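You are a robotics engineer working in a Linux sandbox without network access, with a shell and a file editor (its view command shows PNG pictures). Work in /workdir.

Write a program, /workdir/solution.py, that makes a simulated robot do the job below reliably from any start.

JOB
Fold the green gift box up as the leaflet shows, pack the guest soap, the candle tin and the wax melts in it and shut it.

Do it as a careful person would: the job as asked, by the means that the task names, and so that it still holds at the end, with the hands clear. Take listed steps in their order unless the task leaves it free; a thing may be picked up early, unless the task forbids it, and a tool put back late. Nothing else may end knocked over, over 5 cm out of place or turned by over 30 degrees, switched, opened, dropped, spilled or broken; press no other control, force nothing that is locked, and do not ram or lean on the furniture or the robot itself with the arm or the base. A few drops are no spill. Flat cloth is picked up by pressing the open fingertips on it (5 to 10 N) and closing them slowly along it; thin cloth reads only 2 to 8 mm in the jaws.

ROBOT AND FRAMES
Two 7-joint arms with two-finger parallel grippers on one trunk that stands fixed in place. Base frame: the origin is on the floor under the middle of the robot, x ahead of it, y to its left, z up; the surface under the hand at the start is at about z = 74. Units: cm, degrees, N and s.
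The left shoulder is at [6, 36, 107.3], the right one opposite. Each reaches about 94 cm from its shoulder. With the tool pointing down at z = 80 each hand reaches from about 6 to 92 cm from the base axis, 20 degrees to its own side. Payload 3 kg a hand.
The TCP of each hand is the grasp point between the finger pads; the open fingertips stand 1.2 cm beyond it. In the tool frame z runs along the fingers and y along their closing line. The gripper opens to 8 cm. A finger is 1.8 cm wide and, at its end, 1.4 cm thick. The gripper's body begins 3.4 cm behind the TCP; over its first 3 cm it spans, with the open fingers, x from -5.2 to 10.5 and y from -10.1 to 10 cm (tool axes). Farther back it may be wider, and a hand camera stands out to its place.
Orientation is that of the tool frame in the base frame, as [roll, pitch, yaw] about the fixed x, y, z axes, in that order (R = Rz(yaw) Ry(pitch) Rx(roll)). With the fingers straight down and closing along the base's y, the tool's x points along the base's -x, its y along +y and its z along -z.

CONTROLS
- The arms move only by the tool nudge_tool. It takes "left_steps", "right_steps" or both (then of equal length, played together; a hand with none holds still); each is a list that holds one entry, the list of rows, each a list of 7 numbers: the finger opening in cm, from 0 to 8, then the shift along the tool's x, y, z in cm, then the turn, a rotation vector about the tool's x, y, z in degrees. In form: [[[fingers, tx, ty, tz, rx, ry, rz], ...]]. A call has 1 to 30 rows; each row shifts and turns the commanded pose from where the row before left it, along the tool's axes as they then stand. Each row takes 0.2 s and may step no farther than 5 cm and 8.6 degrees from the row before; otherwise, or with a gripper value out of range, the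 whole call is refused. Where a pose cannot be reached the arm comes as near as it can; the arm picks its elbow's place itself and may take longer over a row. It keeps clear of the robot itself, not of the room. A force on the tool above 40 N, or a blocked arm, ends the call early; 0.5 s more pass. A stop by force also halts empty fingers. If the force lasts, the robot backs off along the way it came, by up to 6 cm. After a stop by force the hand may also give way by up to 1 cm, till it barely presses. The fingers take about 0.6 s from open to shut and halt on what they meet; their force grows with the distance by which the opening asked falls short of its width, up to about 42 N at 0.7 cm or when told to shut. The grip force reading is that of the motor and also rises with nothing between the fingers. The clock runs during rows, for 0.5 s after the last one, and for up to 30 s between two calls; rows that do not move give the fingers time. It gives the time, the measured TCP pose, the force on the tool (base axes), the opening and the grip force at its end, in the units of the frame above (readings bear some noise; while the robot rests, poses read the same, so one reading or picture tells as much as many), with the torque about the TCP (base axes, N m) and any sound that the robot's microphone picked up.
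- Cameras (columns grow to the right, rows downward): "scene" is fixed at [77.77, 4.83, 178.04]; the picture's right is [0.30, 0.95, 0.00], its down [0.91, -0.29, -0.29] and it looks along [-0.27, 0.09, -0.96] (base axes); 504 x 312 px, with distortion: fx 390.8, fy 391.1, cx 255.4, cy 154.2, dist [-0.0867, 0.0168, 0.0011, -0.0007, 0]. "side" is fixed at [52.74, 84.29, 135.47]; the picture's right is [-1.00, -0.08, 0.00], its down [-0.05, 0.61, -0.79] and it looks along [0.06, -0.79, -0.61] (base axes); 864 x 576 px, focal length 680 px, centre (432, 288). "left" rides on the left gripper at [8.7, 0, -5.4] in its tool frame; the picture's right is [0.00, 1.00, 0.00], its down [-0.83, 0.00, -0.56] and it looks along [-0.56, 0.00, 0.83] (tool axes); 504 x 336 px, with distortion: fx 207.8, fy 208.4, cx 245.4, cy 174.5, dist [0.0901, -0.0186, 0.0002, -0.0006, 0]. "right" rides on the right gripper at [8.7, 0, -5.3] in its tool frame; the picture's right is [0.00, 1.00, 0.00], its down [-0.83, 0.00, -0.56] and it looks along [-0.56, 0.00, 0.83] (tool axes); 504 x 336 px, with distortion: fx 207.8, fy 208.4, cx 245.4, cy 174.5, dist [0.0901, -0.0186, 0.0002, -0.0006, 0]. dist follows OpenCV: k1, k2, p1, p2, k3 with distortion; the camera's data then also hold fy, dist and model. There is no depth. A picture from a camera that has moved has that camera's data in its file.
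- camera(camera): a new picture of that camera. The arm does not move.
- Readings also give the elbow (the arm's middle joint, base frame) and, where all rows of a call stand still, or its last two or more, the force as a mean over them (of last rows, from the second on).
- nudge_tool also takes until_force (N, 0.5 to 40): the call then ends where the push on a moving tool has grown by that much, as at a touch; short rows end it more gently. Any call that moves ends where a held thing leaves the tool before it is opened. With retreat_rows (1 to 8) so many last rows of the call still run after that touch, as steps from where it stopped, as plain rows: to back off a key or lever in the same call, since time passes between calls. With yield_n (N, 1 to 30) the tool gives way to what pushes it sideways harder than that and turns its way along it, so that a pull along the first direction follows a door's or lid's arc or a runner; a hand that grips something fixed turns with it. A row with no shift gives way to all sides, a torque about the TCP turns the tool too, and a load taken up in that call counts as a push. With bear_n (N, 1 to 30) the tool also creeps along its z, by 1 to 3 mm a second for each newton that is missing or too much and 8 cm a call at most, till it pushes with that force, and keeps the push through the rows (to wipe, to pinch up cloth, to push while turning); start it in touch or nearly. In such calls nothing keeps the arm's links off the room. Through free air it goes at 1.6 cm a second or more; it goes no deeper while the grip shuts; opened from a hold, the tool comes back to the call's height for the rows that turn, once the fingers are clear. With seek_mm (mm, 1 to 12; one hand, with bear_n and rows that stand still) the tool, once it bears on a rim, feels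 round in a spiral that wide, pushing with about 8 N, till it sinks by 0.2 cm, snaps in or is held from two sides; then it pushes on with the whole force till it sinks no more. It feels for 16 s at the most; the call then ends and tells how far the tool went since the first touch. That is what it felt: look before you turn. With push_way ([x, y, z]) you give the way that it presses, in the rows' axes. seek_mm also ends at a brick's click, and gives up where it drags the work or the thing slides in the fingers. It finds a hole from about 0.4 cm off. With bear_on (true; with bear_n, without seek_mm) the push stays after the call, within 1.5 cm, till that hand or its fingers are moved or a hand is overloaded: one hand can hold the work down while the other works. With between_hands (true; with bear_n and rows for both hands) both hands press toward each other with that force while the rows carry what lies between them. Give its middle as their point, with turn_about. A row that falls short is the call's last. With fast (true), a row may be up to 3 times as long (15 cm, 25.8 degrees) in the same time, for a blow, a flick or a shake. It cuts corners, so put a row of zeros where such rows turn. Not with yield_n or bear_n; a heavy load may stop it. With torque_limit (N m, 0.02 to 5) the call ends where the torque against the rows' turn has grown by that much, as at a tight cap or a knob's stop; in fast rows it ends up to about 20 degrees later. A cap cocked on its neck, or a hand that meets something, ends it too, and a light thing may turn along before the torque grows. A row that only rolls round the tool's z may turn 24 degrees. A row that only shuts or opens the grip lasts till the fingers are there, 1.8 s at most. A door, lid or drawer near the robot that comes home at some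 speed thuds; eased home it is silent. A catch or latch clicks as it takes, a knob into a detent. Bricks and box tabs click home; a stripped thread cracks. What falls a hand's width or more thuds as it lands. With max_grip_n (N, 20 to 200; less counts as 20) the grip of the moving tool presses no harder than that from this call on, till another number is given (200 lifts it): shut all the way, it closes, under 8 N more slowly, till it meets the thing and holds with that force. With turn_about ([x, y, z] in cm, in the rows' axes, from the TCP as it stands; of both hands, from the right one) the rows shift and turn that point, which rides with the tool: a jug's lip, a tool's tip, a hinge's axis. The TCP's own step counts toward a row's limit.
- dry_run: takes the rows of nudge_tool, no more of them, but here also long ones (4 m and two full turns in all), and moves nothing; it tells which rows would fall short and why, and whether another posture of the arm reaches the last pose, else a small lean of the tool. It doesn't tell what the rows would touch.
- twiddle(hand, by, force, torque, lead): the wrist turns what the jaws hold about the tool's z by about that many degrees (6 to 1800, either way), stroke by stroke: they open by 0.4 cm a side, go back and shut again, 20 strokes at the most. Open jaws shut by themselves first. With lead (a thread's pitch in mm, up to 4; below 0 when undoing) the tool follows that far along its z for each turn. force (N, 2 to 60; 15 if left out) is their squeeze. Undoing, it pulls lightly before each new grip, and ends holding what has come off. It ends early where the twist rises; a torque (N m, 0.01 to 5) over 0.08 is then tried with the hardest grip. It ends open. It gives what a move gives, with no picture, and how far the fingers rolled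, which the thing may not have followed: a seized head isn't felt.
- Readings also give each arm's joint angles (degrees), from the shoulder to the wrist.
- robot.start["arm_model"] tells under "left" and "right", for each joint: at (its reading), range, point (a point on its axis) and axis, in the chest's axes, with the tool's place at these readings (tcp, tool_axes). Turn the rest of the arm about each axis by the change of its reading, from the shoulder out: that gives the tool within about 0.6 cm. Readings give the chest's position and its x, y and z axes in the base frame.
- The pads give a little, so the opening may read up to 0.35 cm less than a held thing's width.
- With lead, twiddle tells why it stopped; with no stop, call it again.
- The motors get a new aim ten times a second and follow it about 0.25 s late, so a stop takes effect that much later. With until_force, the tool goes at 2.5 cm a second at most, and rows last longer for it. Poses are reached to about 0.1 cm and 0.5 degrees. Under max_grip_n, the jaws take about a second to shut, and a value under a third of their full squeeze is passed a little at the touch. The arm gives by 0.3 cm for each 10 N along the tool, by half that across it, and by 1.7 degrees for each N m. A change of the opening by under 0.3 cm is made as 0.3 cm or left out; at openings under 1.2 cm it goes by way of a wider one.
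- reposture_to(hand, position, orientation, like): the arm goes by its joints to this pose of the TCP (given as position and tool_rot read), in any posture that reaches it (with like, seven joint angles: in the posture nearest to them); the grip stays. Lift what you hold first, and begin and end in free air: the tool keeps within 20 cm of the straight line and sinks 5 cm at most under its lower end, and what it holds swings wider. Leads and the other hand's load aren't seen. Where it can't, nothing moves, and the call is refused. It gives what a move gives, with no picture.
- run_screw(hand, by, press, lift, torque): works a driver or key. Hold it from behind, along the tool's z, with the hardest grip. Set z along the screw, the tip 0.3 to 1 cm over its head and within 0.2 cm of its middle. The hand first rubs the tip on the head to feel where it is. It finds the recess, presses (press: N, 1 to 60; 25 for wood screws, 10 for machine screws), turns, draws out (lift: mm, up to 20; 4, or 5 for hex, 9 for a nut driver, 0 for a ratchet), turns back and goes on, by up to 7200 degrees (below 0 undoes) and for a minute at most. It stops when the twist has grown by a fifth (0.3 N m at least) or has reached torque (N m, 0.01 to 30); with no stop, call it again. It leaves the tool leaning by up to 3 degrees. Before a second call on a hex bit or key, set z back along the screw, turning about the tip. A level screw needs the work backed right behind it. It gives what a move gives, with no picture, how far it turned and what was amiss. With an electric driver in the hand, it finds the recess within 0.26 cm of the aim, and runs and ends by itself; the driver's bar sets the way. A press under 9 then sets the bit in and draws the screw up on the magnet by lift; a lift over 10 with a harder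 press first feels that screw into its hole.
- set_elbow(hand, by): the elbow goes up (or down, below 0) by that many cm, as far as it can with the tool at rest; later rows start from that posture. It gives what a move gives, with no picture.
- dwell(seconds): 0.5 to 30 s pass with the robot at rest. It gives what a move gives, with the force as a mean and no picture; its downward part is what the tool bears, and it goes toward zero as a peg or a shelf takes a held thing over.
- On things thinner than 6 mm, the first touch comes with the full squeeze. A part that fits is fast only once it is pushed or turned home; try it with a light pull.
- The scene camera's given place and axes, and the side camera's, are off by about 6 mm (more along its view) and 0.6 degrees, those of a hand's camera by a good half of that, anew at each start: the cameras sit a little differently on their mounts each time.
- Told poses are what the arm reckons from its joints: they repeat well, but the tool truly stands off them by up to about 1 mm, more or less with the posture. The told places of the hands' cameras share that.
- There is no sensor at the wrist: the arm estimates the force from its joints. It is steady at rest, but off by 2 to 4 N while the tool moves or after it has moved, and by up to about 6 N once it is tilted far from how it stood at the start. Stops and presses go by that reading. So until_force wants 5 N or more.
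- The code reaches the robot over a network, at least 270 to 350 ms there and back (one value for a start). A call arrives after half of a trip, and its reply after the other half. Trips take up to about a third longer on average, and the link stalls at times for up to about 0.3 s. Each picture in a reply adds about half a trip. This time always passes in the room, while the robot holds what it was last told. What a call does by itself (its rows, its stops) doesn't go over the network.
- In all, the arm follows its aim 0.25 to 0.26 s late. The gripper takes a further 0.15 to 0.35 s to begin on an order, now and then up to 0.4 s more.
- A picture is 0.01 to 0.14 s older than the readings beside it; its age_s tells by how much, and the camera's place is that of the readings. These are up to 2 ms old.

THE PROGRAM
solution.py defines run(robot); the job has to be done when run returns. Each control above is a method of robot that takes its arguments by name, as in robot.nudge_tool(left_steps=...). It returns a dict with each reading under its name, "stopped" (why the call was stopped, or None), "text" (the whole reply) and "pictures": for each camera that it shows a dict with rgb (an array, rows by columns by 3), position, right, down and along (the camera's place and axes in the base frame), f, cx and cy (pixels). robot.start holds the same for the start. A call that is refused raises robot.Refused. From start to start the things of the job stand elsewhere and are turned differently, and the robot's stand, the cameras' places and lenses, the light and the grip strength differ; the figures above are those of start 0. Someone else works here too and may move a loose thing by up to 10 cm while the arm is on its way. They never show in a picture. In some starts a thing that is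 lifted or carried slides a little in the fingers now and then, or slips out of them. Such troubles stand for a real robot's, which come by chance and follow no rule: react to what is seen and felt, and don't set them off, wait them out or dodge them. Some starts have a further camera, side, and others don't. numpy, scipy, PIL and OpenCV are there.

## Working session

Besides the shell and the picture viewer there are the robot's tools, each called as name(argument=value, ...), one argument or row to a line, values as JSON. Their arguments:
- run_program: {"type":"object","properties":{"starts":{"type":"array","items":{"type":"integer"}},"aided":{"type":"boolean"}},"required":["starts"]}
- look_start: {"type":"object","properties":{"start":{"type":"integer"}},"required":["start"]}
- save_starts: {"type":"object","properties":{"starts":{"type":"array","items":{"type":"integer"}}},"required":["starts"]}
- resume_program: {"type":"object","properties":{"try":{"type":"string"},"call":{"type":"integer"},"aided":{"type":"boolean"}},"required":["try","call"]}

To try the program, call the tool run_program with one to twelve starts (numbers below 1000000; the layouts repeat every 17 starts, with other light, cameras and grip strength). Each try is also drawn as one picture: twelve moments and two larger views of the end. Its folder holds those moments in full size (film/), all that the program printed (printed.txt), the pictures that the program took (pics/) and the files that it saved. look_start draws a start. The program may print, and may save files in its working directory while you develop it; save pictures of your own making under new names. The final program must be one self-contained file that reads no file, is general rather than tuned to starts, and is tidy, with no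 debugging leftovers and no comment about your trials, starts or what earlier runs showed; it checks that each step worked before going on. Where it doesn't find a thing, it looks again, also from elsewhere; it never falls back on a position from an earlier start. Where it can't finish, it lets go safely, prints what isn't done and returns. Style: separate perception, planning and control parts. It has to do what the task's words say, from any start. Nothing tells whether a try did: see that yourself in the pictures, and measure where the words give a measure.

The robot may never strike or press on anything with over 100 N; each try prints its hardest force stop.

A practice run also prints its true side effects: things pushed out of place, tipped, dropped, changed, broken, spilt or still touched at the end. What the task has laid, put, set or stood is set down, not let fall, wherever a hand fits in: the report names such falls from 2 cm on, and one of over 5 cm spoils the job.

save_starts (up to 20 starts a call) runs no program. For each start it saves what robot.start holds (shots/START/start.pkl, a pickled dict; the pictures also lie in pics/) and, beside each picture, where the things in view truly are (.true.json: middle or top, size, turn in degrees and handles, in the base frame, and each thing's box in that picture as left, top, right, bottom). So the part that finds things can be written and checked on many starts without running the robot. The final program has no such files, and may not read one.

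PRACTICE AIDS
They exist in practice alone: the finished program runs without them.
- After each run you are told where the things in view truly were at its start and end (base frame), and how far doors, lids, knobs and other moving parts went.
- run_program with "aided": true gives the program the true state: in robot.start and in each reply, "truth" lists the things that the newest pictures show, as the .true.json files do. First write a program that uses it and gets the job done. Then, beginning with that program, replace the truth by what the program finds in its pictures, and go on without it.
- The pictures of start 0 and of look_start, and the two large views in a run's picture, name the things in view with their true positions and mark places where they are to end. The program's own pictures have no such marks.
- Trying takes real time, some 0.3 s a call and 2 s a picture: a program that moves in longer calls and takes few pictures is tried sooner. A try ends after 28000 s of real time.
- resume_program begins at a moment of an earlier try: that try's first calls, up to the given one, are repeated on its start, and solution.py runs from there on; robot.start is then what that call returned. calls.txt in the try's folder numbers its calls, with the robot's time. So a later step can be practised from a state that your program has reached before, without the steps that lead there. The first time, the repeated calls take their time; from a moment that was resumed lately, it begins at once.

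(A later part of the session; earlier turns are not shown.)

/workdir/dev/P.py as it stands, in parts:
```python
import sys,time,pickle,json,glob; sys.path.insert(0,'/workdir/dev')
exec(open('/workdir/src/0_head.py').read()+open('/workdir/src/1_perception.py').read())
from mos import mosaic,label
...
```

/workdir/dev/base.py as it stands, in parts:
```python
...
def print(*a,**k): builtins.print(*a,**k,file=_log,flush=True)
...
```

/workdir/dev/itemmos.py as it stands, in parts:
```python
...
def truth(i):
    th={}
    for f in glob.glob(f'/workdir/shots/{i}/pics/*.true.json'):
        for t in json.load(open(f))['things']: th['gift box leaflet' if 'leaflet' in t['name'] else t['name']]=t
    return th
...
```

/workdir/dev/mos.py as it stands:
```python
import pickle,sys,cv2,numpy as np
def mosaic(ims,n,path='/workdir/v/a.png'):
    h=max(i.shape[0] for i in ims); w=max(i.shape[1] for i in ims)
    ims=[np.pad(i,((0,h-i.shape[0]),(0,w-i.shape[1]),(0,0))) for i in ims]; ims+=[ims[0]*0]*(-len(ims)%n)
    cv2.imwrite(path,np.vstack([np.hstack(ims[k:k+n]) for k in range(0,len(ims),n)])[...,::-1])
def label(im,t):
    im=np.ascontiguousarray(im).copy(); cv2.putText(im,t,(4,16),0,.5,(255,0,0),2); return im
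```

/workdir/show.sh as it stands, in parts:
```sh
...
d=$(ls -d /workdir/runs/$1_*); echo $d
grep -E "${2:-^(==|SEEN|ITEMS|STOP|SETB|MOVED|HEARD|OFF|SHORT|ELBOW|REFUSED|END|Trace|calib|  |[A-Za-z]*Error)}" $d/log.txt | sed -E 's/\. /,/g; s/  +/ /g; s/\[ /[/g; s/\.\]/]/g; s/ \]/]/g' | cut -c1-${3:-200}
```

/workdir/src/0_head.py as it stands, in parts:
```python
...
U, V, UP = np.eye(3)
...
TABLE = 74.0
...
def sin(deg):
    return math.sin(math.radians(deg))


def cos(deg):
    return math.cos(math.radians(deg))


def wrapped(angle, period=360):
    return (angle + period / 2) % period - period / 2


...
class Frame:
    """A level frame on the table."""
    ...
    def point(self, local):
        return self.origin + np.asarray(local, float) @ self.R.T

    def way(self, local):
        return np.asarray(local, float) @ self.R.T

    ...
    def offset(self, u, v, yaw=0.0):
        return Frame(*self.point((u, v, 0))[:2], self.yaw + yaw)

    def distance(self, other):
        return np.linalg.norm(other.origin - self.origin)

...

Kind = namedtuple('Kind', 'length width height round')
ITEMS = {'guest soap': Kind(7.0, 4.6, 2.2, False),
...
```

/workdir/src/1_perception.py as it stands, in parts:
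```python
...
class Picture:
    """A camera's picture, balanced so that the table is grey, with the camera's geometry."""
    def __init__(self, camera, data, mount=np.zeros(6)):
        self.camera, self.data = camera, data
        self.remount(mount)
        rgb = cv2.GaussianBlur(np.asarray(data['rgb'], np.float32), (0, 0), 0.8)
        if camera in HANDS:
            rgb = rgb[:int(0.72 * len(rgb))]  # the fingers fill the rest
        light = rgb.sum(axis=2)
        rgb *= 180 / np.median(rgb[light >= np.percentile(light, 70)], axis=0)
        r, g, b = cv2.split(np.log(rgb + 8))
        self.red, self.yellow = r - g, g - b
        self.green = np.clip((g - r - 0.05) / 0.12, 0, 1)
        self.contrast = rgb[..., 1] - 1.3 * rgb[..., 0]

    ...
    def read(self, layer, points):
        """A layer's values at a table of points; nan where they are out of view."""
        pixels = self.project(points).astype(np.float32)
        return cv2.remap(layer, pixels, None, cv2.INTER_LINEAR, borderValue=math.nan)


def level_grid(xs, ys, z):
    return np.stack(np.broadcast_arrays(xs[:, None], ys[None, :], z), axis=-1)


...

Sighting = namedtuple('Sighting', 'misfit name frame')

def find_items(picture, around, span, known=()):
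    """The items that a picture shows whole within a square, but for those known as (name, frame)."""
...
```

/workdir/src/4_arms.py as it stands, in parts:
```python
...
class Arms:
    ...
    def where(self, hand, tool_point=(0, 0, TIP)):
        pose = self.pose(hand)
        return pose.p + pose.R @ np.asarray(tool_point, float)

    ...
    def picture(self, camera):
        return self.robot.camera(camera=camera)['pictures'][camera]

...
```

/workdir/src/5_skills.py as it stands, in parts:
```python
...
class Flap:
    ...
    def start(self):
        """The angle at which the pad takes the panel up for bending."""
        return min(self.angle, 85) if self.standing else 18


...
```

```bash
cd /workdir; for s in 6 13 8; do echo S$s; head -32 runs/081_start$s/log.txt | sed -E 's/\. /,/g; s/  +/ /g; s/\[ /[/g' | cut -c1-210; done
```

```text
S6
== measure how the cameras sit 0 #0 t=0
SEEN 0.88 [58.06 -4.99] -2.2 err [0.06 0.01] -0.2 #6
ITEMS w*[46.74 -32.82] 114 e0.2/3 c*[64.63 -36.25] 0 e0.5/0 #6
calibrated 0.98 {'left': array([-0.12, 0.07, 0.26, 0.02, 0.24, -0.19]), 'right': array([-0.07, 0.06, -0.08, -0.05, -0.33, 0, ])} l[2.13 30.04 20.09] F[-1,-0, 1.] g8.0 r[-1.93 -7.99 19.97] F[1, 1,-0.] g8.0 [58.0
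SEEN 0.98 [58.08 -4.9 ] -2.5 err [0.08 0.1 ] -0.5 #13
ITEMS w*[46.76 -32.75] 112 e0.2/1 c*[64.67 -36.13] 0 e0.4/0 #13
== bring the blank within reach 0 #13 t=22
== find the items and clear them out of the way 0 #13 t=22
ITEMS c*[64.64 -35.95] 0 e0.3/0 w*[46.85 -32.7 ] 110 e0.2/-1 g*[44.21 -22.44] 154 e0.3/0 #16
STOP stopped in row 17 (right hand): the arm was blocked (forearm on something outside); the commanded pose is now the measured one #17
ELBOW [11.8, -52.01, 135.21] #17
SETBACK stopped in row 17 (right hand): the arm was blocked (forearm on something outside); the commanded po l[-1.72 22.11 20, ] F[-0,-0, 0.] g8.0 r[-10.47 -17.61 29.01] F[1,-0,-1.] g7.4 [58.0, -5.0] -2.0 0 #17
SEEN 0.98 [58.09 -4.9 ] -2.5 err [0.09 0.1 ] -0.5 #22
ITEMS g[44.21 -22.44] 154 e0.3/0 w*[46.79 -32.78] 112 e0.2/1 c*[64.72 -36.14] 0 e0.5/0 #22
== find the items and clear them out of the way 1 #22 t=41
ITEMS w[46.79 -32.78] 112 e0.2/1 c[64.72 -36.14] 0 e0.5/0 g*[43.91 -22.26] 152 e0.1/-2 #26
ITEMS w[46.79 -32.78] 112 e0.2/1 c*[44.55 -22.45] 0 e23.9/0 #28
SETBACK the guest soap is no longer there l[-1.81 22.1 20.02] F[-1, 1, 1.] g8.0 r[-13.47 -17.65 8.08] F[1, 2,-0.] g7.4 [58.0, -5.0] -2.0 0 #28
SEEN 0.98 [58.1 -4.9] -2.5 err [0.1 0.1] -0.5 #34
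ITEMS w*[46.79 -32.73] 112 e0.2/1 c*[64.74 -36.11] 0 e0.5/0 #34
== find the items and clear them out of the way 2 #34 t=69
ITEMS c*[64.69 -36.01] 0 e0.4/0 w*[46.84 -32.73] 112 e0.2/1 g*[44.24 -22.48] 154 e0.3/0 #37
STOP stopped in row 16 (right hand): the arm was blocked (forearm on something outside); the commanded pose is now the measured one #38
ELBOW [12.7, -53.1, 134.3] #38
SETBACK stopped in row 16 (right hand): the arm was blocked (forearm on something outside); the commanded po l[-1.77 22.1 20.01] F[-2, 1, 1.] g8.0 r[-10.29 -17.74 29.01] F[1, 0,-0.] g7.4 [58.0, -5.0] -2.0 0 #38
SEEN 0.98 [58.09 -4.89] -2.5 err [0.09 0.11] -0.5 #42
ITEMS w*[46.78 -32.73] 112 e0.2/1 g[44.24 -22.48] 154 e0.3/0 c*[64.69 -36.11] 0 e0.4/0 #42
== find the items and clear them out of the way 3 #42 t=85
ITEMS w[46.78 -32.73] 112 e0.2/1 c[64.69 -36.11] 0 e0.4/0 g*[43.89 -22.3 ] 154 e0.1/0 #46
ITEMS w[46.78 -32.73] 112 e0.2/1 c*[44.62 -22.69] 0 e23.7/0 #48
SETBACK the guest soap is no longer there l[-1.79 22.05 20.03] F[-2, 0, 1.] g8.0 r[-13.48 -17.76 7.92] F[-0, 1, 0.] g7.4 [58.0, -5.0] -2.0 0 #48
SEEN 0.98 [58.09 -4.91] -2.4 err [0.09 0.09] -0.4 #54
S13
== measure how the cameras sit 0 #0 t=0
SEEN 0.93 [46.23 9.93] -6.8 err [-0.17 -0.07] 0.2 #6
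ITEMS g*[43.58 -23.33] 128 e0.1/4 #6
calibrated 0.99 {'left': array([0.2 , 0.13, 0.38, 0.02, -0.03, -0.07]), 'right': array([-0.05, 0.13, -0.07, 0.03, 0.05, 0.11])} l[1.75 29.8 20.02] F[-0,-1, 2.] g8.0 r[-2.23 -8.05 20, ] F[1,-1, 2.] g8.0 [46.4, 1
SEEN 0.98 [46.34 10.03] -7.1 err [-0.06 0.03] -0.1 #13
ITEMS g*[43.72 -23.54] 128 e0.2/4 #13
== bring the blank within reach 0 #13 t=26
== find the items and clear them out of the way 0 #13 t=26
STOP stopped in row 7 (right hand): the arm was blocked (forearm on something outside); the commanded pose is now the measured one #14
SETBACK stopped in row 7 (right hand): the arm was blocked (forearm on something outside); the commanded pos l[-1.94 21.99 19.99] F[-1,-1,-1.] g8.0 r[0.42 -19.46 28.99] F[0,-1, 2.] g8.0 [46.4, 10.0] -7.0 0 #14
SEEN 0.98 [46.37 10.02] -7.1 err [-0.03 0.02] -0.1 #18
ITEMS g*[43.75 -23.58] 126 e0.3/2 #18
== find the items and clear them out of the way 1 #18 t=32
STOP stopped in row 7 (right hand): the arm was blocked (forearm on something outside); the commanded pose is now the measured one #19
SETBACK stopped in row 7 (right hand): the arm was blocked (forearm on something outside); the commanded pos l[-1.9 21.87 19.99] F[0,-0, 1.] g8.0 r[0.71 -20.06 28.95] F[0,-0,-0.] g8.0 [46.4, 10.0] -7.0 0 #19
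SEEN 0.98 [46.38 10.04] -7.1 err [-0.02 0.04] -0.1 #24
ITEMS g*[43.74 -23.58] 126 e0.3/2 #24
== find the items and clear them out of the way 2 #24 t=42
STOP stopped in row 7 (right hand): the arm was blocked (forearm on something outside); the commanded pose is now the measured one #25
SETBACK stopped in row 7 (right hand): the arm was blocked (forearm on something outside); the commanded pos l[-1.94 21.82 20.01] F[-0, 1, 0.] g8.0 r[0.53 -19.76 29.01] F[-0, 0, 0.] g8.0 [46.4, 10.0] -7.0 0 #25
SEEN 0.98 [46.37 10.04] -7.1 err [-0.03 0.04] -0.1 #29
ITEMS g*[43.74 -23.5 ] 126 e0.2/2 #29
== find the items and clear them out of the way 3 #29 t=49
ITEMS g*[43.87 -23.48] 124 e0.2/0 c*[58.02 -13.4 ] 0 e0.2/0 #32
ITEMS g[43.87 -23.48] 124 e0.2/0 c[58.02 -13.4 ] 0 e0.2/0 w*[70.7 -15.53] 172 e0.1/0 #35
ITEMS g[43.87 -23.48] 124 e0.2/0 c*[57.99 -13.33] 0 e0.2/0 w*[70.76 -15.57] 168 e0.2/-4 #40
MOVED candle tin [0.1 -2.1 0,] #41
ITEMS g[43.87 -23.48] 124 e0.2/0 w[70.76 -15.57] 168 e0.2/-4 #42
SETBACK the candle tin is no longer there l[-2.01 22.04 19.99] F[-2, 1, 1.] g8.0 r[14.37 -21.69 8.02] F[-1,-1, 2.] g8.0 [46.4, 10.0] -7.0 0 #42
MOVED candle tin [0.2 -2.5 0,] #43
SEEN 0.98 [46.37 10.02] -7.0 err [-0.03 0.02] -0.0 #48
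ITEMS w[70.76 -15.57] 168 e0.2/-4 g*[43.76 -23.56] 128 e0.3/4 #48
S8
== measure how the cameras sit 0 #0 t=0
SEEN 0.83 [61.58 11.66] -6.6 err [-0.32 -0.24] -0.6 #6
ITEMS w*[66.67 -21.17] 52 e0.6/0 c*[51.88 -14.51] 0 e0.6/0 #6
calibrated 0.98 {'left': array([-0.03, 0.19, -0.61, -0.04, -0.13, -0.11]), 'right': array([-0.01, 0.44, 0.06, -0.1 , -0.42, 0.21])} l[2.05 29.7 19.96] F[-2, 0,-1.] g8.0 r[-2.3 -8.2 19.99] F[1,-2,-1.] g8.0 [61.9
SEEN 0.97 [61.9 11.9] -6.1 err [-0, 0.] -0.1 #13
ITEMS w*[67.21 -21.03] 52 e0.3/0 c*[52.36 -14.49] 0 e0.4/0 #13
== bring the blank within reach 0 #13 t=23
== find the items and clear them out of the way 0 #13 t=23
ITEMS c*[52.47 -14.17] 0 e0.2/0 g*[82.16 -11.44] 96 e0.3/0 w*[67.23 -20.77] 54 e0.1/2 #15
ITEMS g[82.16 -11.44] 96 e0.3/0 w[67.23 -20.77] 54 e0.1/2 c*[52.44 -14.12] 0 e0.1/0 #19
ITEMS g[82.16 -11.44] 96 e0.3/0 w[67.23 -20.77] 54 e0.1/2 c*[52.33 -14.02] 0 e0.1/0 #21
gripped l[-2.04 22.06 19.99] F[-3, 1, 0.] g8.0 r[-6.71 -26.84 0.89] F[0,-0,-2.] g5.1 [61.9, 11.9] -6.0 0 #24
STOP stopped in row 7 (right hand): the arm was blocked (forearm on something outside); the commanded pose is now the measured one #26
STOP stopped in row 2 (right hand): the arm was blocked; the commanded pose is now the measured one #28
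SETBACK stopped in row 2 (right hand): the arm was blocked; the commanded pose is now the measured one l[-2.03 22.03 19.98] F[-2,-1,-0.] g8.0 r[-6.08 -32.55 4.23] F[-1,-1,-3.] g5.1 [61.9, 11.9] -6.0 0 #28
SEEN 0.97 [61.88 11.9 ] -6.2 err [-0.02 -0, ] -0.2 #35
ITEMS g[82.16 -11.44] 96 e0.3/0 w*[67.17 -20.99] 52 e0.3/0 c*[52.47 -20.31] 0 e0.4/0 #35
== find the items and clear them out of the way 1 #35 t=66
ITEMS g[82.16 -11.44] 96 e0.3/0 c[52.47 -20.31] 0 e0.4/0 w*[67.07 -21.1 ] 58 e0.4/6 #39
ITEMS g[82.16 -11.44] 96 e0.3/0 c[52.47 -20.31] 0 e0.4/0 #41
SETBACK the wax melts is no longer there l[-1.94 21.95 20, ] F[-2, 0,-1.] g8.0 r[8.49 -32.19 7.97] F[-1,-1,-1.] g6.6 [61.9, 11.9] -6.0 0 #41
SEEN 0.98 [61.88 11.9 ] -6.1 err [-0.02 -0, ] -0.1 #47
ITEMS g[82.16 -11.44] 96 e0.3/0 w*[67.19 -21.01] 52 e0.3/0 c*[52.48 -20.27] 0 e0.4/0 #47
== find the items and clear them out of the way 2 #47 t=84
ITEMS g[82.16 -11.44] 96 e0.3/0 c[52.48 -20.27] 0 e0.4/0 w*[67.13 -21.07] 60 e0.4/8 #51
ITEMS g[82.16 -11.44] 96 e0.3/0 c[52.48 -20.27] 0 e0.4/0 #53
SETBACK the wax melts is no longer there l[-1.92 21.93 19.99] F[-2, 1,-0.] g8.0 r[8.75 -32.22 8.01] F[-0,-2,-1.] g6.6 [61.9, 11.9] -6.0 0 #53
SEEN 0.98 [61.89 11.89] -6.1 err [-0.01 -0.01] -0.1 #59
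ITEMS g[82.16 -11.44] 96 e0.3/0 w*[67.19 -20.98] 50 e0.3/-2 c*[52.5 -20.29] 0 e0.4/0 #59
== find the items and clear them out of the way 3 #59 t=102
ITEMS g[82.16 -11.44] 96 e0.3/0 c[52.5 -20.29] 0 e0.4/0 w*[67.17 -20.97] 56 e0.3/4 #64
ITEMS g[82.16 -11.44] 96 e0.3/0 c[52.5 -20.29] 0 e0.4/0 #66
```

View /workdir/runs/081_start13/film.png

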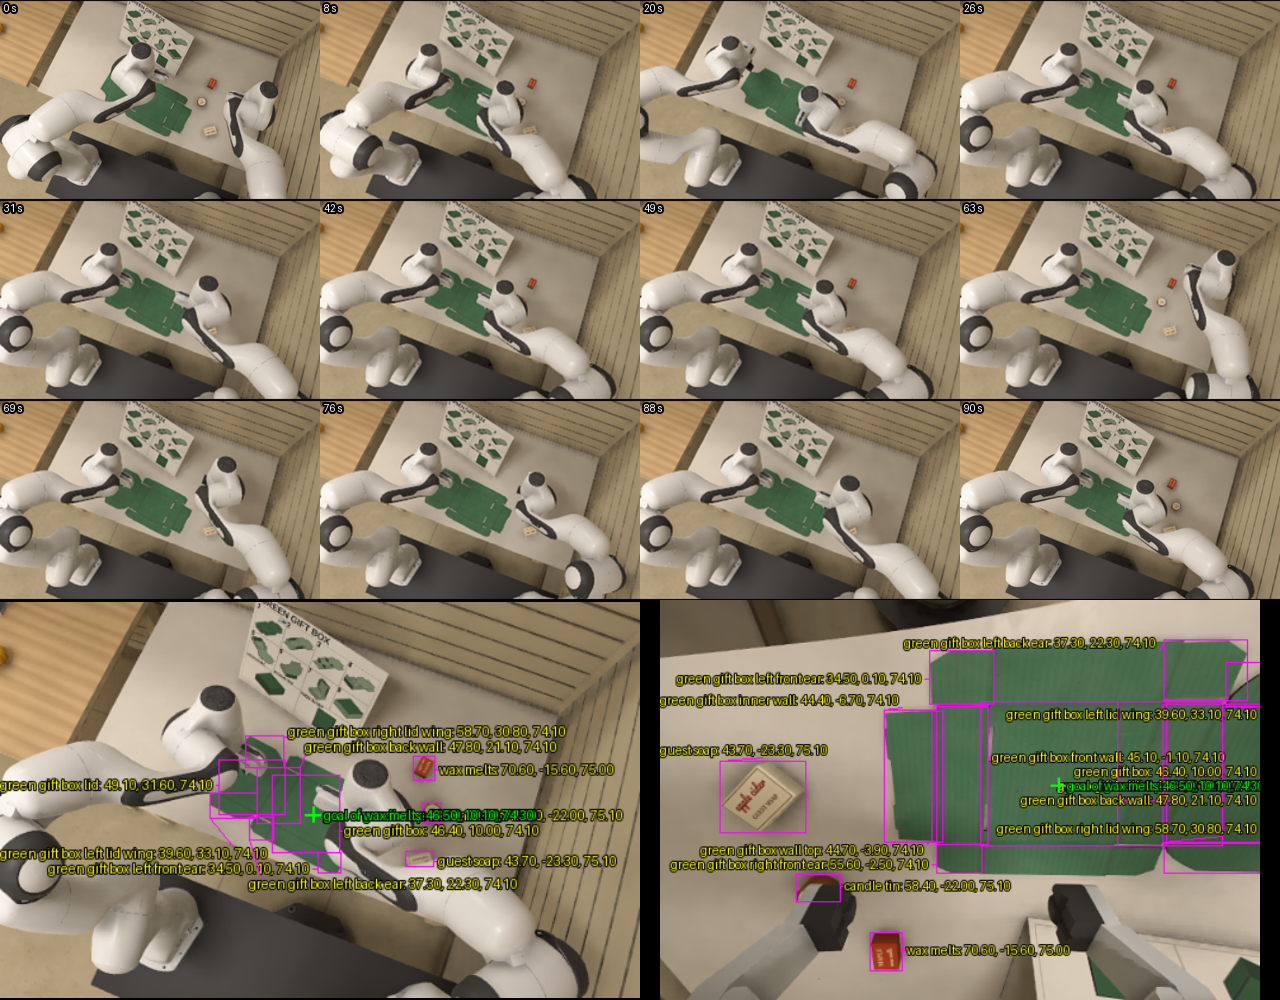

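```bash
cd /workdir/dev && cat > v_items.py <<'E'
from P import *
def load(run,n):
    d=pickle.load(open(glob.glob(f'/workdir/runs/{run}/pic{n}.pkl')[0],'rb')); return Picture(d['camera'],d['data']),d['truth']
if __name__=='__main__':
  ims=[]
  for a in sys.argv[1:]:
    run,n=a.split(':'); p,t=load(run,n)
    xs,ys=(m+np.arange(-25,25,.2) for m in p.position[:2]); g=level_grid(xs,ys,75.1)
    red,yel=p.read(p.red,g),p.read(p.yellow,g); w=np.nan_to_num(red+yel)
    im=cv2.applyColorMap(np.uint8(np.clip(w*600+80,0,255)),cv2.COLORMAP_JET)[...,::-1]
    ims+=[label(p.data['rgb'],a),cv2.resize(im,(336,336))]
    print(a,[(s.name,round(s.misfit,2)) for s in find_items(p,p.position,45)])
  mosaic([np.hstack(ims[k:k+2]) for k in range(0,len(ims),2)],2)
E
python3 v_items.py 081_start6:13 081_start6:28 081_start8:39 081_start8:41 081_start13:42 081_start6:26
```

```text
081_start6:13 [('candle tin', np.float64(0.28)), ('wax melts', np.float64(0.3))]
081_start6:28 [('candle tin', np.float64(0.75))]
081_start8:39 [('wax melts', np.float64(0.68))]
081_start8:41 []
081_start13:42 []
081_start6:26 [('guest soap', np.float64(0.57))]
```

View /workdir/v/a.png

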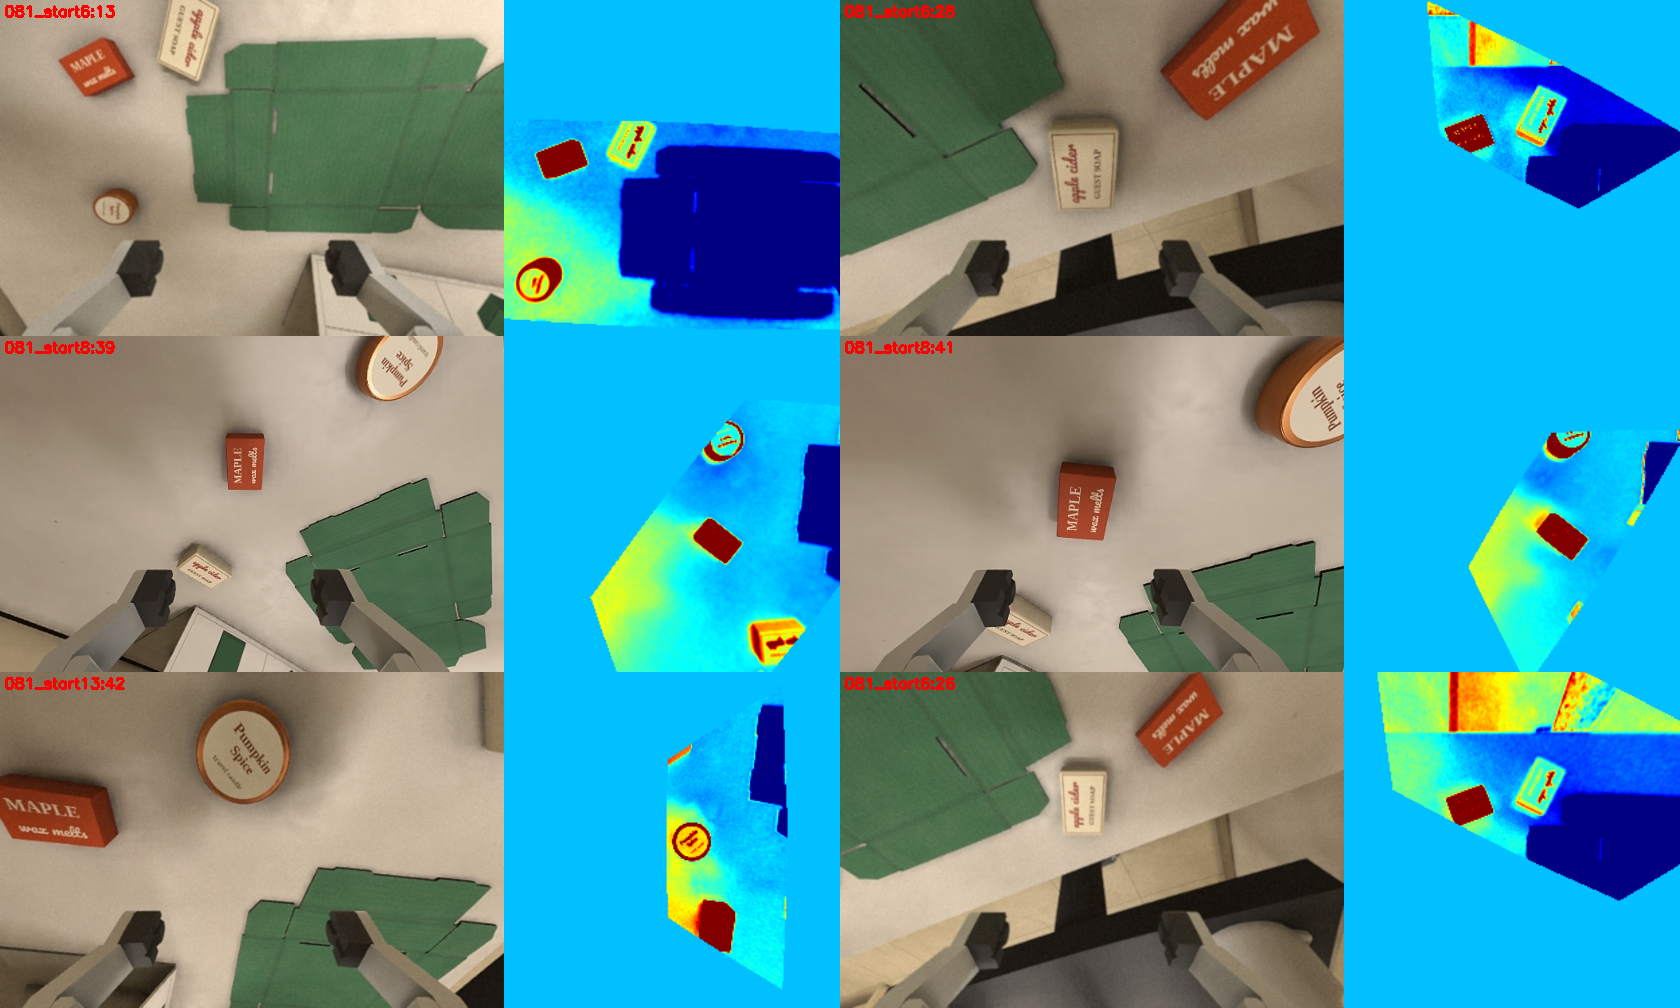

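```bash
cd /workdir && python3 - <<'E'
s=open('src/1_perception.py').read()
i=s.index("Sighting = namedtuple")
s=s[:i]+'''Sighting = namedtuple('Sighting', 'score name frame')


def find_items(picture, table_edge):
    """The best sighting of each item that a hand's picture shows on the table."""
    grid = level_grid(*(middle + np.arange(-45, 45, 0.5) for middle in picture.position[:2]), TABLE + 1.5)
    warmth = picture.read(picture.warmth, grid)
    usable = ~np.isnan(warmth) & (grid[..., 0] > table_edge + 1)
    warmth = np.where(usable, np.minimum(warmth, 0.3), 0)
    near, round_about = (cv2.GaussianBlur(warmth, (0, 0), blur) / (cv2.GaussianBlur(usable * 1.0, (0, 0), blur) + 1e-6)
                         for blur in (3.5, 8))
    rise = (near - round_about) * ndimage.binary_erosion(usable, iterations=2)
    peaks = (rise == ndimage.maximum_filter(rise, 9)) & (rise > 0.015)
    sightings = [max(fit_item(picture, name, Frame(x, y, 0)) for name in ITEMS)
                 for x, y, _ in grid[peaks][np.argsort(-rise[peaks])[:10]]]
    return {name: frame for score, name, frame in sorted(sightings) if score > 0.62}


def fit_item(picture, name, frame):
    """Where an item's outline, near a frame, best follows a step from its warm colour to the ground's."""
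    kind = ITEMS[name]
    for span, step, turns in ((2.4, 0.4, range(0, 180, 10)), (0.4, 0.1, range(-6, 7, 2))):
        shifts = level_grid(*[np.arange(-span, span + step / 2, step)] * 2, 0.0).reshape(-1, 1, 3)
        options = []
        for by in [0] if kind.round else turns:
            turned = frame.offset(0, 0, by)
            rim, out = turned.point(rim_of(kind)), turned.way(rim_normals(kind))
            rim[:, 2] += kind.height * (np.sum((picture.position - rim) * out, axis=1) < 0)
            inside, outside = (picture.read(picture.warmth, rim + way * (0.15 + step / 2) * out + shifts) for way in (-1, 1))
            scores = np.mean(np.tanh(np.nan_to_num(inside - outside) / kind.contrast), axis=1)
            options.append((scores.max(), by, shifts[np.argmax(scores), 0]))
        score, by, shift = max(options)
        frame = Frame(*(frame.origin + shift)[:2], frame.yaw + by)
    top = frame.point([0.5 * rim_of(kind) + kind.height * UP])
    red = np.median(np.nan_to_num(picture.read(picture.red, top)))
    return Sighting(score * ((red > 0.35) == kind.red), name, frame)


def in_view(picture, name, frame):
    return not np.isnan(picture.read(picture.red, frame.point([rim_of(ITEMS[name], 1.5) + UP]))).any()
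'''
s=s.replace("        self.green = np.clip(","        self.warmth = np.maximum(r - b, -0.04)\n        self.green = np.clip(")
open('src/1_perception.py','w').write(s)
s=open('src/0_head.py').read()
i=s.index("Kind = namedtuple")
s=s[:i]+'''Kind = namedtuple('Kind', 'length width height round red contrast')  # contrast: of its rim, in warmth
ITEMS = {'guest soap': Kind(7.0, 4.6, 2.2, False, False, 0.05),
         'candle tin': Kind(5.2, 5.2, 2.2, True, False, 0.25),
         'wax melts': Kind(5.6, 3.8, 2.0, False, True, 0.3)}

LEAFLET_WIDTH, LEAFLET_DEPTH, LEAFLET_HEIGHT, LEAFLET_LEAN = 42.0, 19.3, 26.5, 27.0

RING = np.array([(cos(angle), sin(angle), 0) for angle in np.arange(5.625, 360, 11.25)])


def rim_of(kind, margin=0.0):
    """Points round an item's foot, in its own frame."""
    ring = RING if kind.round else RING / abs(RING).max(axis=1, keepdims=True)
    return ring * [kind.length / 2 + margin, kind.width / 2 + margin, 0]


def rim_normals(kind):
    return RING if kind.round else np.sign(RING) * (abs(RING) == abs(RING).max(axis=1, keepdims=True))
'''
open('src/0_head.py','w').write(s)
E
cat > dev/t_items.py <<'E'
from P import *
import collections
def cases(pats):
    for pat in pats:
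        if pat=='start':
            for i in range(37):
                s=pickle.load(open(f'/workdir/shots/{i}/start.pkl','rb')); yield f's{i}',Picture('right',s['pictures']['right']),{**truth((i+17)%34),**truth(i)},[36,35,30,40,31,35,35,41,45,45,40,39,31,30,35,45,45][i%17]
        else:
            for f in sorted(glob.glob(f'/workdir/runs/{pat}/pic*.pkl')):
                d=pickle.load(open(f,'rb')); run=f.split('/')[3]
                if d['camera']=='right': yield run+':'+f.split('pic')[-1][:-4],Picture('right',d['data']),d['truth'],[36,35,30,40,31,35,35,41,45,45,40,39,31,30,35,45,45][int(run.split('start')[1])%17]
R=collections.defaultdict(list); t0=time.time(); n=0
for tag,p,th,edge in cases(sys.argv[1:]):
    got=find_items(p,edge); n+=1
    for name in ITEMS:
        if name not in th: continue
        t=th[name]; T=Frame(*t['centre'][:2],t['yaw'])
        if name in got:
            f=got[name]; e=f.distance(T); ey=0 if ITEMS[name].round else abs(wrapped(f.yaw-T.yaw,180)); sc=fit_item(p,name,f).score
            R[name].append((e,ey,sc))
            if e>1 or ey>8: print('BAD',tag,name,'%.1f %.0f %.2f'%(e,ey,sc))
        elif in_view(p,name,T): print('MISS',tag,name,[round(fit_item(p,k,T).score,2) for k in ITEMS])
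for k,v in R.items(): v=np.array(v); print(k,len(v),np.median(v,0),np.percentile(v,90,axis=0),'low score',np.percentile(v[:,2],[0,10]))
print((time.time()-t0)/n)
E
cd dev; python3 t_items.py start '081*'
```

```text
MISS s0 wax melts [np.float32(0.0), np.float32(0.0), np.float32(0.97)]
MISS s1 candle tin [np.float32(0.62), np.float32(0.58), np.float32(0.0)]
BAD s5 candle tin 1.1 0 0.65
MISS s6 wax melts [np.float32(0.0), np.float32(0.0), np.float32(0.0)]
MISS s18 candle tin [np.float32(0.57), np.float32(0.6), np.float32(0.0)]
MISS s21 wax melts [np.float32(0.0), np.float32(0.0), np.float32(0.0)]
BAD s26 candle tin 1.3 0 0.71
BAD s35 guest soap 1.0 8 0.67
MISS 081_start6:13 wax melts [np.float32(0.0), np.float32(0.0), np.float32(0.0)]
MISS 081_start6:22 wax melts [np.float32(0.0), np.float32(0.0), np.float32(0.0)]
MISS 081_start6:34 wax melts [np.float32(0.0), np.float32(0.0), np.float32(0.0)]
MISS 081_start6:54 wax melts [np.float32(0.51), np.float32(0.0), np.float32(0.0)]
MISS 081_start6:6 wax melts [np.float32(0.0), np.float32(0.0), np.float32(0.0)]
MISS 081_start6:62 wax melts [np.float32(0.0), np.float32(0.0), np.float32(0.0)]
MISS 081_start8:41 wax melts [np.float32(0.0), np.float32(0.0), np.float32(0.0)]
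MISS 081_start8:64 wax melts [np.float32(0.0), np.float32(0.0), np.float32(0.99)]
MISS 081_start8:66 wax melts [np.float32(0.0), np.float32(0.0), np.float32(0.0)]
guest soap 54 [0.31 0.   0.91] [0.72 2.   0.96] low score [0.63 0.74]
candle tin 52 [0.39 0.   0.8 ] [0.62 0.   0.96] low score [0.64 0.66]
wax melts 52 [0.46 0.   0.96] [0.69 1.   0.99] low score [0.72 0.87]
0.26664409005498313
```

```bash
cd /workdir/dev && cat > t_col.py <<'E'
import sys; A=sys.argv[1:]; sys.argv=sys.argv[:1]
exec(open('t_items.py').read().split('R=coll')[0])
R=collections.defaultdict(list)
for tag,p,th,edge in cases(A):
    for name,k in ITEMS.items():
        if name in th and in_view(p,name,T:=Frame(*th[name]['centre'][:2],th[name]['yaw'])):
            T=fit_item(p,name,T).frame
            top=T.point([f*rim_of(k)+k.height*UP for f in (.3,.5,.7)]); red=p.read(p.red,top); w=p.read(p.warmth,top)
            rim,out=T.point(rim_of(k)),T.way(rim_normals(k)); rim[:,2]+=k.height*(np.sum((p.position-rim)*out,axis=1)<0)
            d=p.read(p.warmth,(rim-.2*out)[None])-p.read(p.warmth,(rim+.2*out)[None])
            R[name].append((np.median(red),np.mean(red),np.mean(w),*np.nanpercentile(d,[20,50,80])))
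for k,v in R.items(): print(k,len(v)); print(np.percentile(v,[0,10,50,90,100],axis=0))
E
python3 t_col.py start '081*'
```

```text
guest soap 43
[[0.01 0.04 0.09 0.03 0.04 0.05]
 [0.03 0.06 0.14 0.04 0.06 0.08]
 [0.04 0.08 0.16 0.07 0.08 0.11]
 [0.06 0.1  0.24 0.08 0.11 0.13]
 [0.06 0.1  0.24 0.12 0.13 0.14]]
wax melts 60
[[0.5  0.5  0.73 0.18 0.32 0.39]
 [0.55 0.52 0.77 0.35 0.42 0.49]
 [0.6  0.57 0.87 0.58 0.67 0.75]
 [0.67 0.62 1.05 0.77 0.92 0.99]
 [0.7  0.64 1.1  0.82 0.94 1.11]]
candle tin 48
[[0.   0.02 0.06 0.06 0.13 0.26]
 [0.01 0.02 0.07 0.1  0.19 0.36]
 [0.02 0.03 0.09 0.17 0.32 0.44]
 [0.04 0.05 0.14 0.45 0.54 0.68]
 [0.05 0.06 0.15 0.48 0.58 0.71]]
```

```bash
cd /workdir && sed -i "s/top = frame.point(\[0.5 \* rim_of(kind) + kind.height \* UP\])/top = frame.point([part * rim_of(kind) + kind.height * UP for part in (0.3, 0.5, 0.7)])/; s/red = np.median(np.nan_to_num(picture.read(picture.red, top)))/red = np.mean(np.nan_to_num(picture.read(picture.red, top)))/; s/(red > 0.35)/(red > 0.25)/; s/score > 0.62/score > 0.66/" src/1_perception.py && sed -i 's/True, False, 0.25)/True, False, 0.12)/' src/0_head.py && cd dev && python3 t_items.py start '081*'; cat > t_false.py <<'E'
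import sys; A=sys.argv[1:]; sys.argv=sys.argv[:1]
exec(open('t_items.py').read().split('R=coll')[0])
import P
F=[]; real=fit_item
def spy(p,n,f):
    s=real(p,n,f)
    if n in th and s.frame.distance(Frame(*th[n]['centre'][:2],0))>2.5: F.append((round(float(s.score),2),n,tag,s.frame.origin[:2],[k for k in ITEMS if k in th and s.frame.distance(Frame(*th[k]['centre'][:2],0))<3]))
    return s
P.fit_item=spy
for tag,p,th,edge in cases(A): find_items(p,edge)
F.sort(key=lambda f:-f[0])
for f in F[:6]+[f for f in F if not f[4]][:6]: print(*f)
E
python3 t_false.py start '081*'
```

```text
BAD s5 candle tin 1.0 0 0.85
MISS s25 guest soap [np.float32(0.62), np.float32(0.25), np.float32(0.0)]
BAD s26 candle tin 1.2 0 0.89
BAD s35 guest soap 1.0 8 0.67
guest soap 53 [0.3  0.   0.91] [0.73 2.   0.96] low score [0.67 0.74]
wax melts 67 [0.43 1.   0.97] [0.67 1.   0.99] low score [0.72 0.87]
candle tin 54 [0.39 0.   0.95] [0.63 0.   1.  ] low score [0.69 0.84]
0.2534069181924843
0.65 guest soap 081_start6:6 [ 65.48 -36.91] ['candle tin']
0.63 guest soap s35 [ 72.62 -13.87] ['candle tin']
0.63 guest soap 081_start6:13 [ 65.43 -36.95] ['candle tin']
0.62 guest soap s6 [ 65.39 -35.34] ['candle tin']
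0.62 guest soap 081_start6:22 [ 65.7  -36.72] ['candle tin']
0.62 guest soap 081_start6:42 [ 65.98 -36.31] ['candle tin']
0.52 guest soap 081_start13:35 [72.7   7.88] []
0.46 guest soap s0 [76.77 11.33] []
0.46 guest soap s19 [81.72  0.81] []
0.45 guest soap s36 [88.22  3.02] []
0.44 guest soap s26 [ 64.19 -53.38] []
0.43 guest soap s13 [73.65  8.05] []
```

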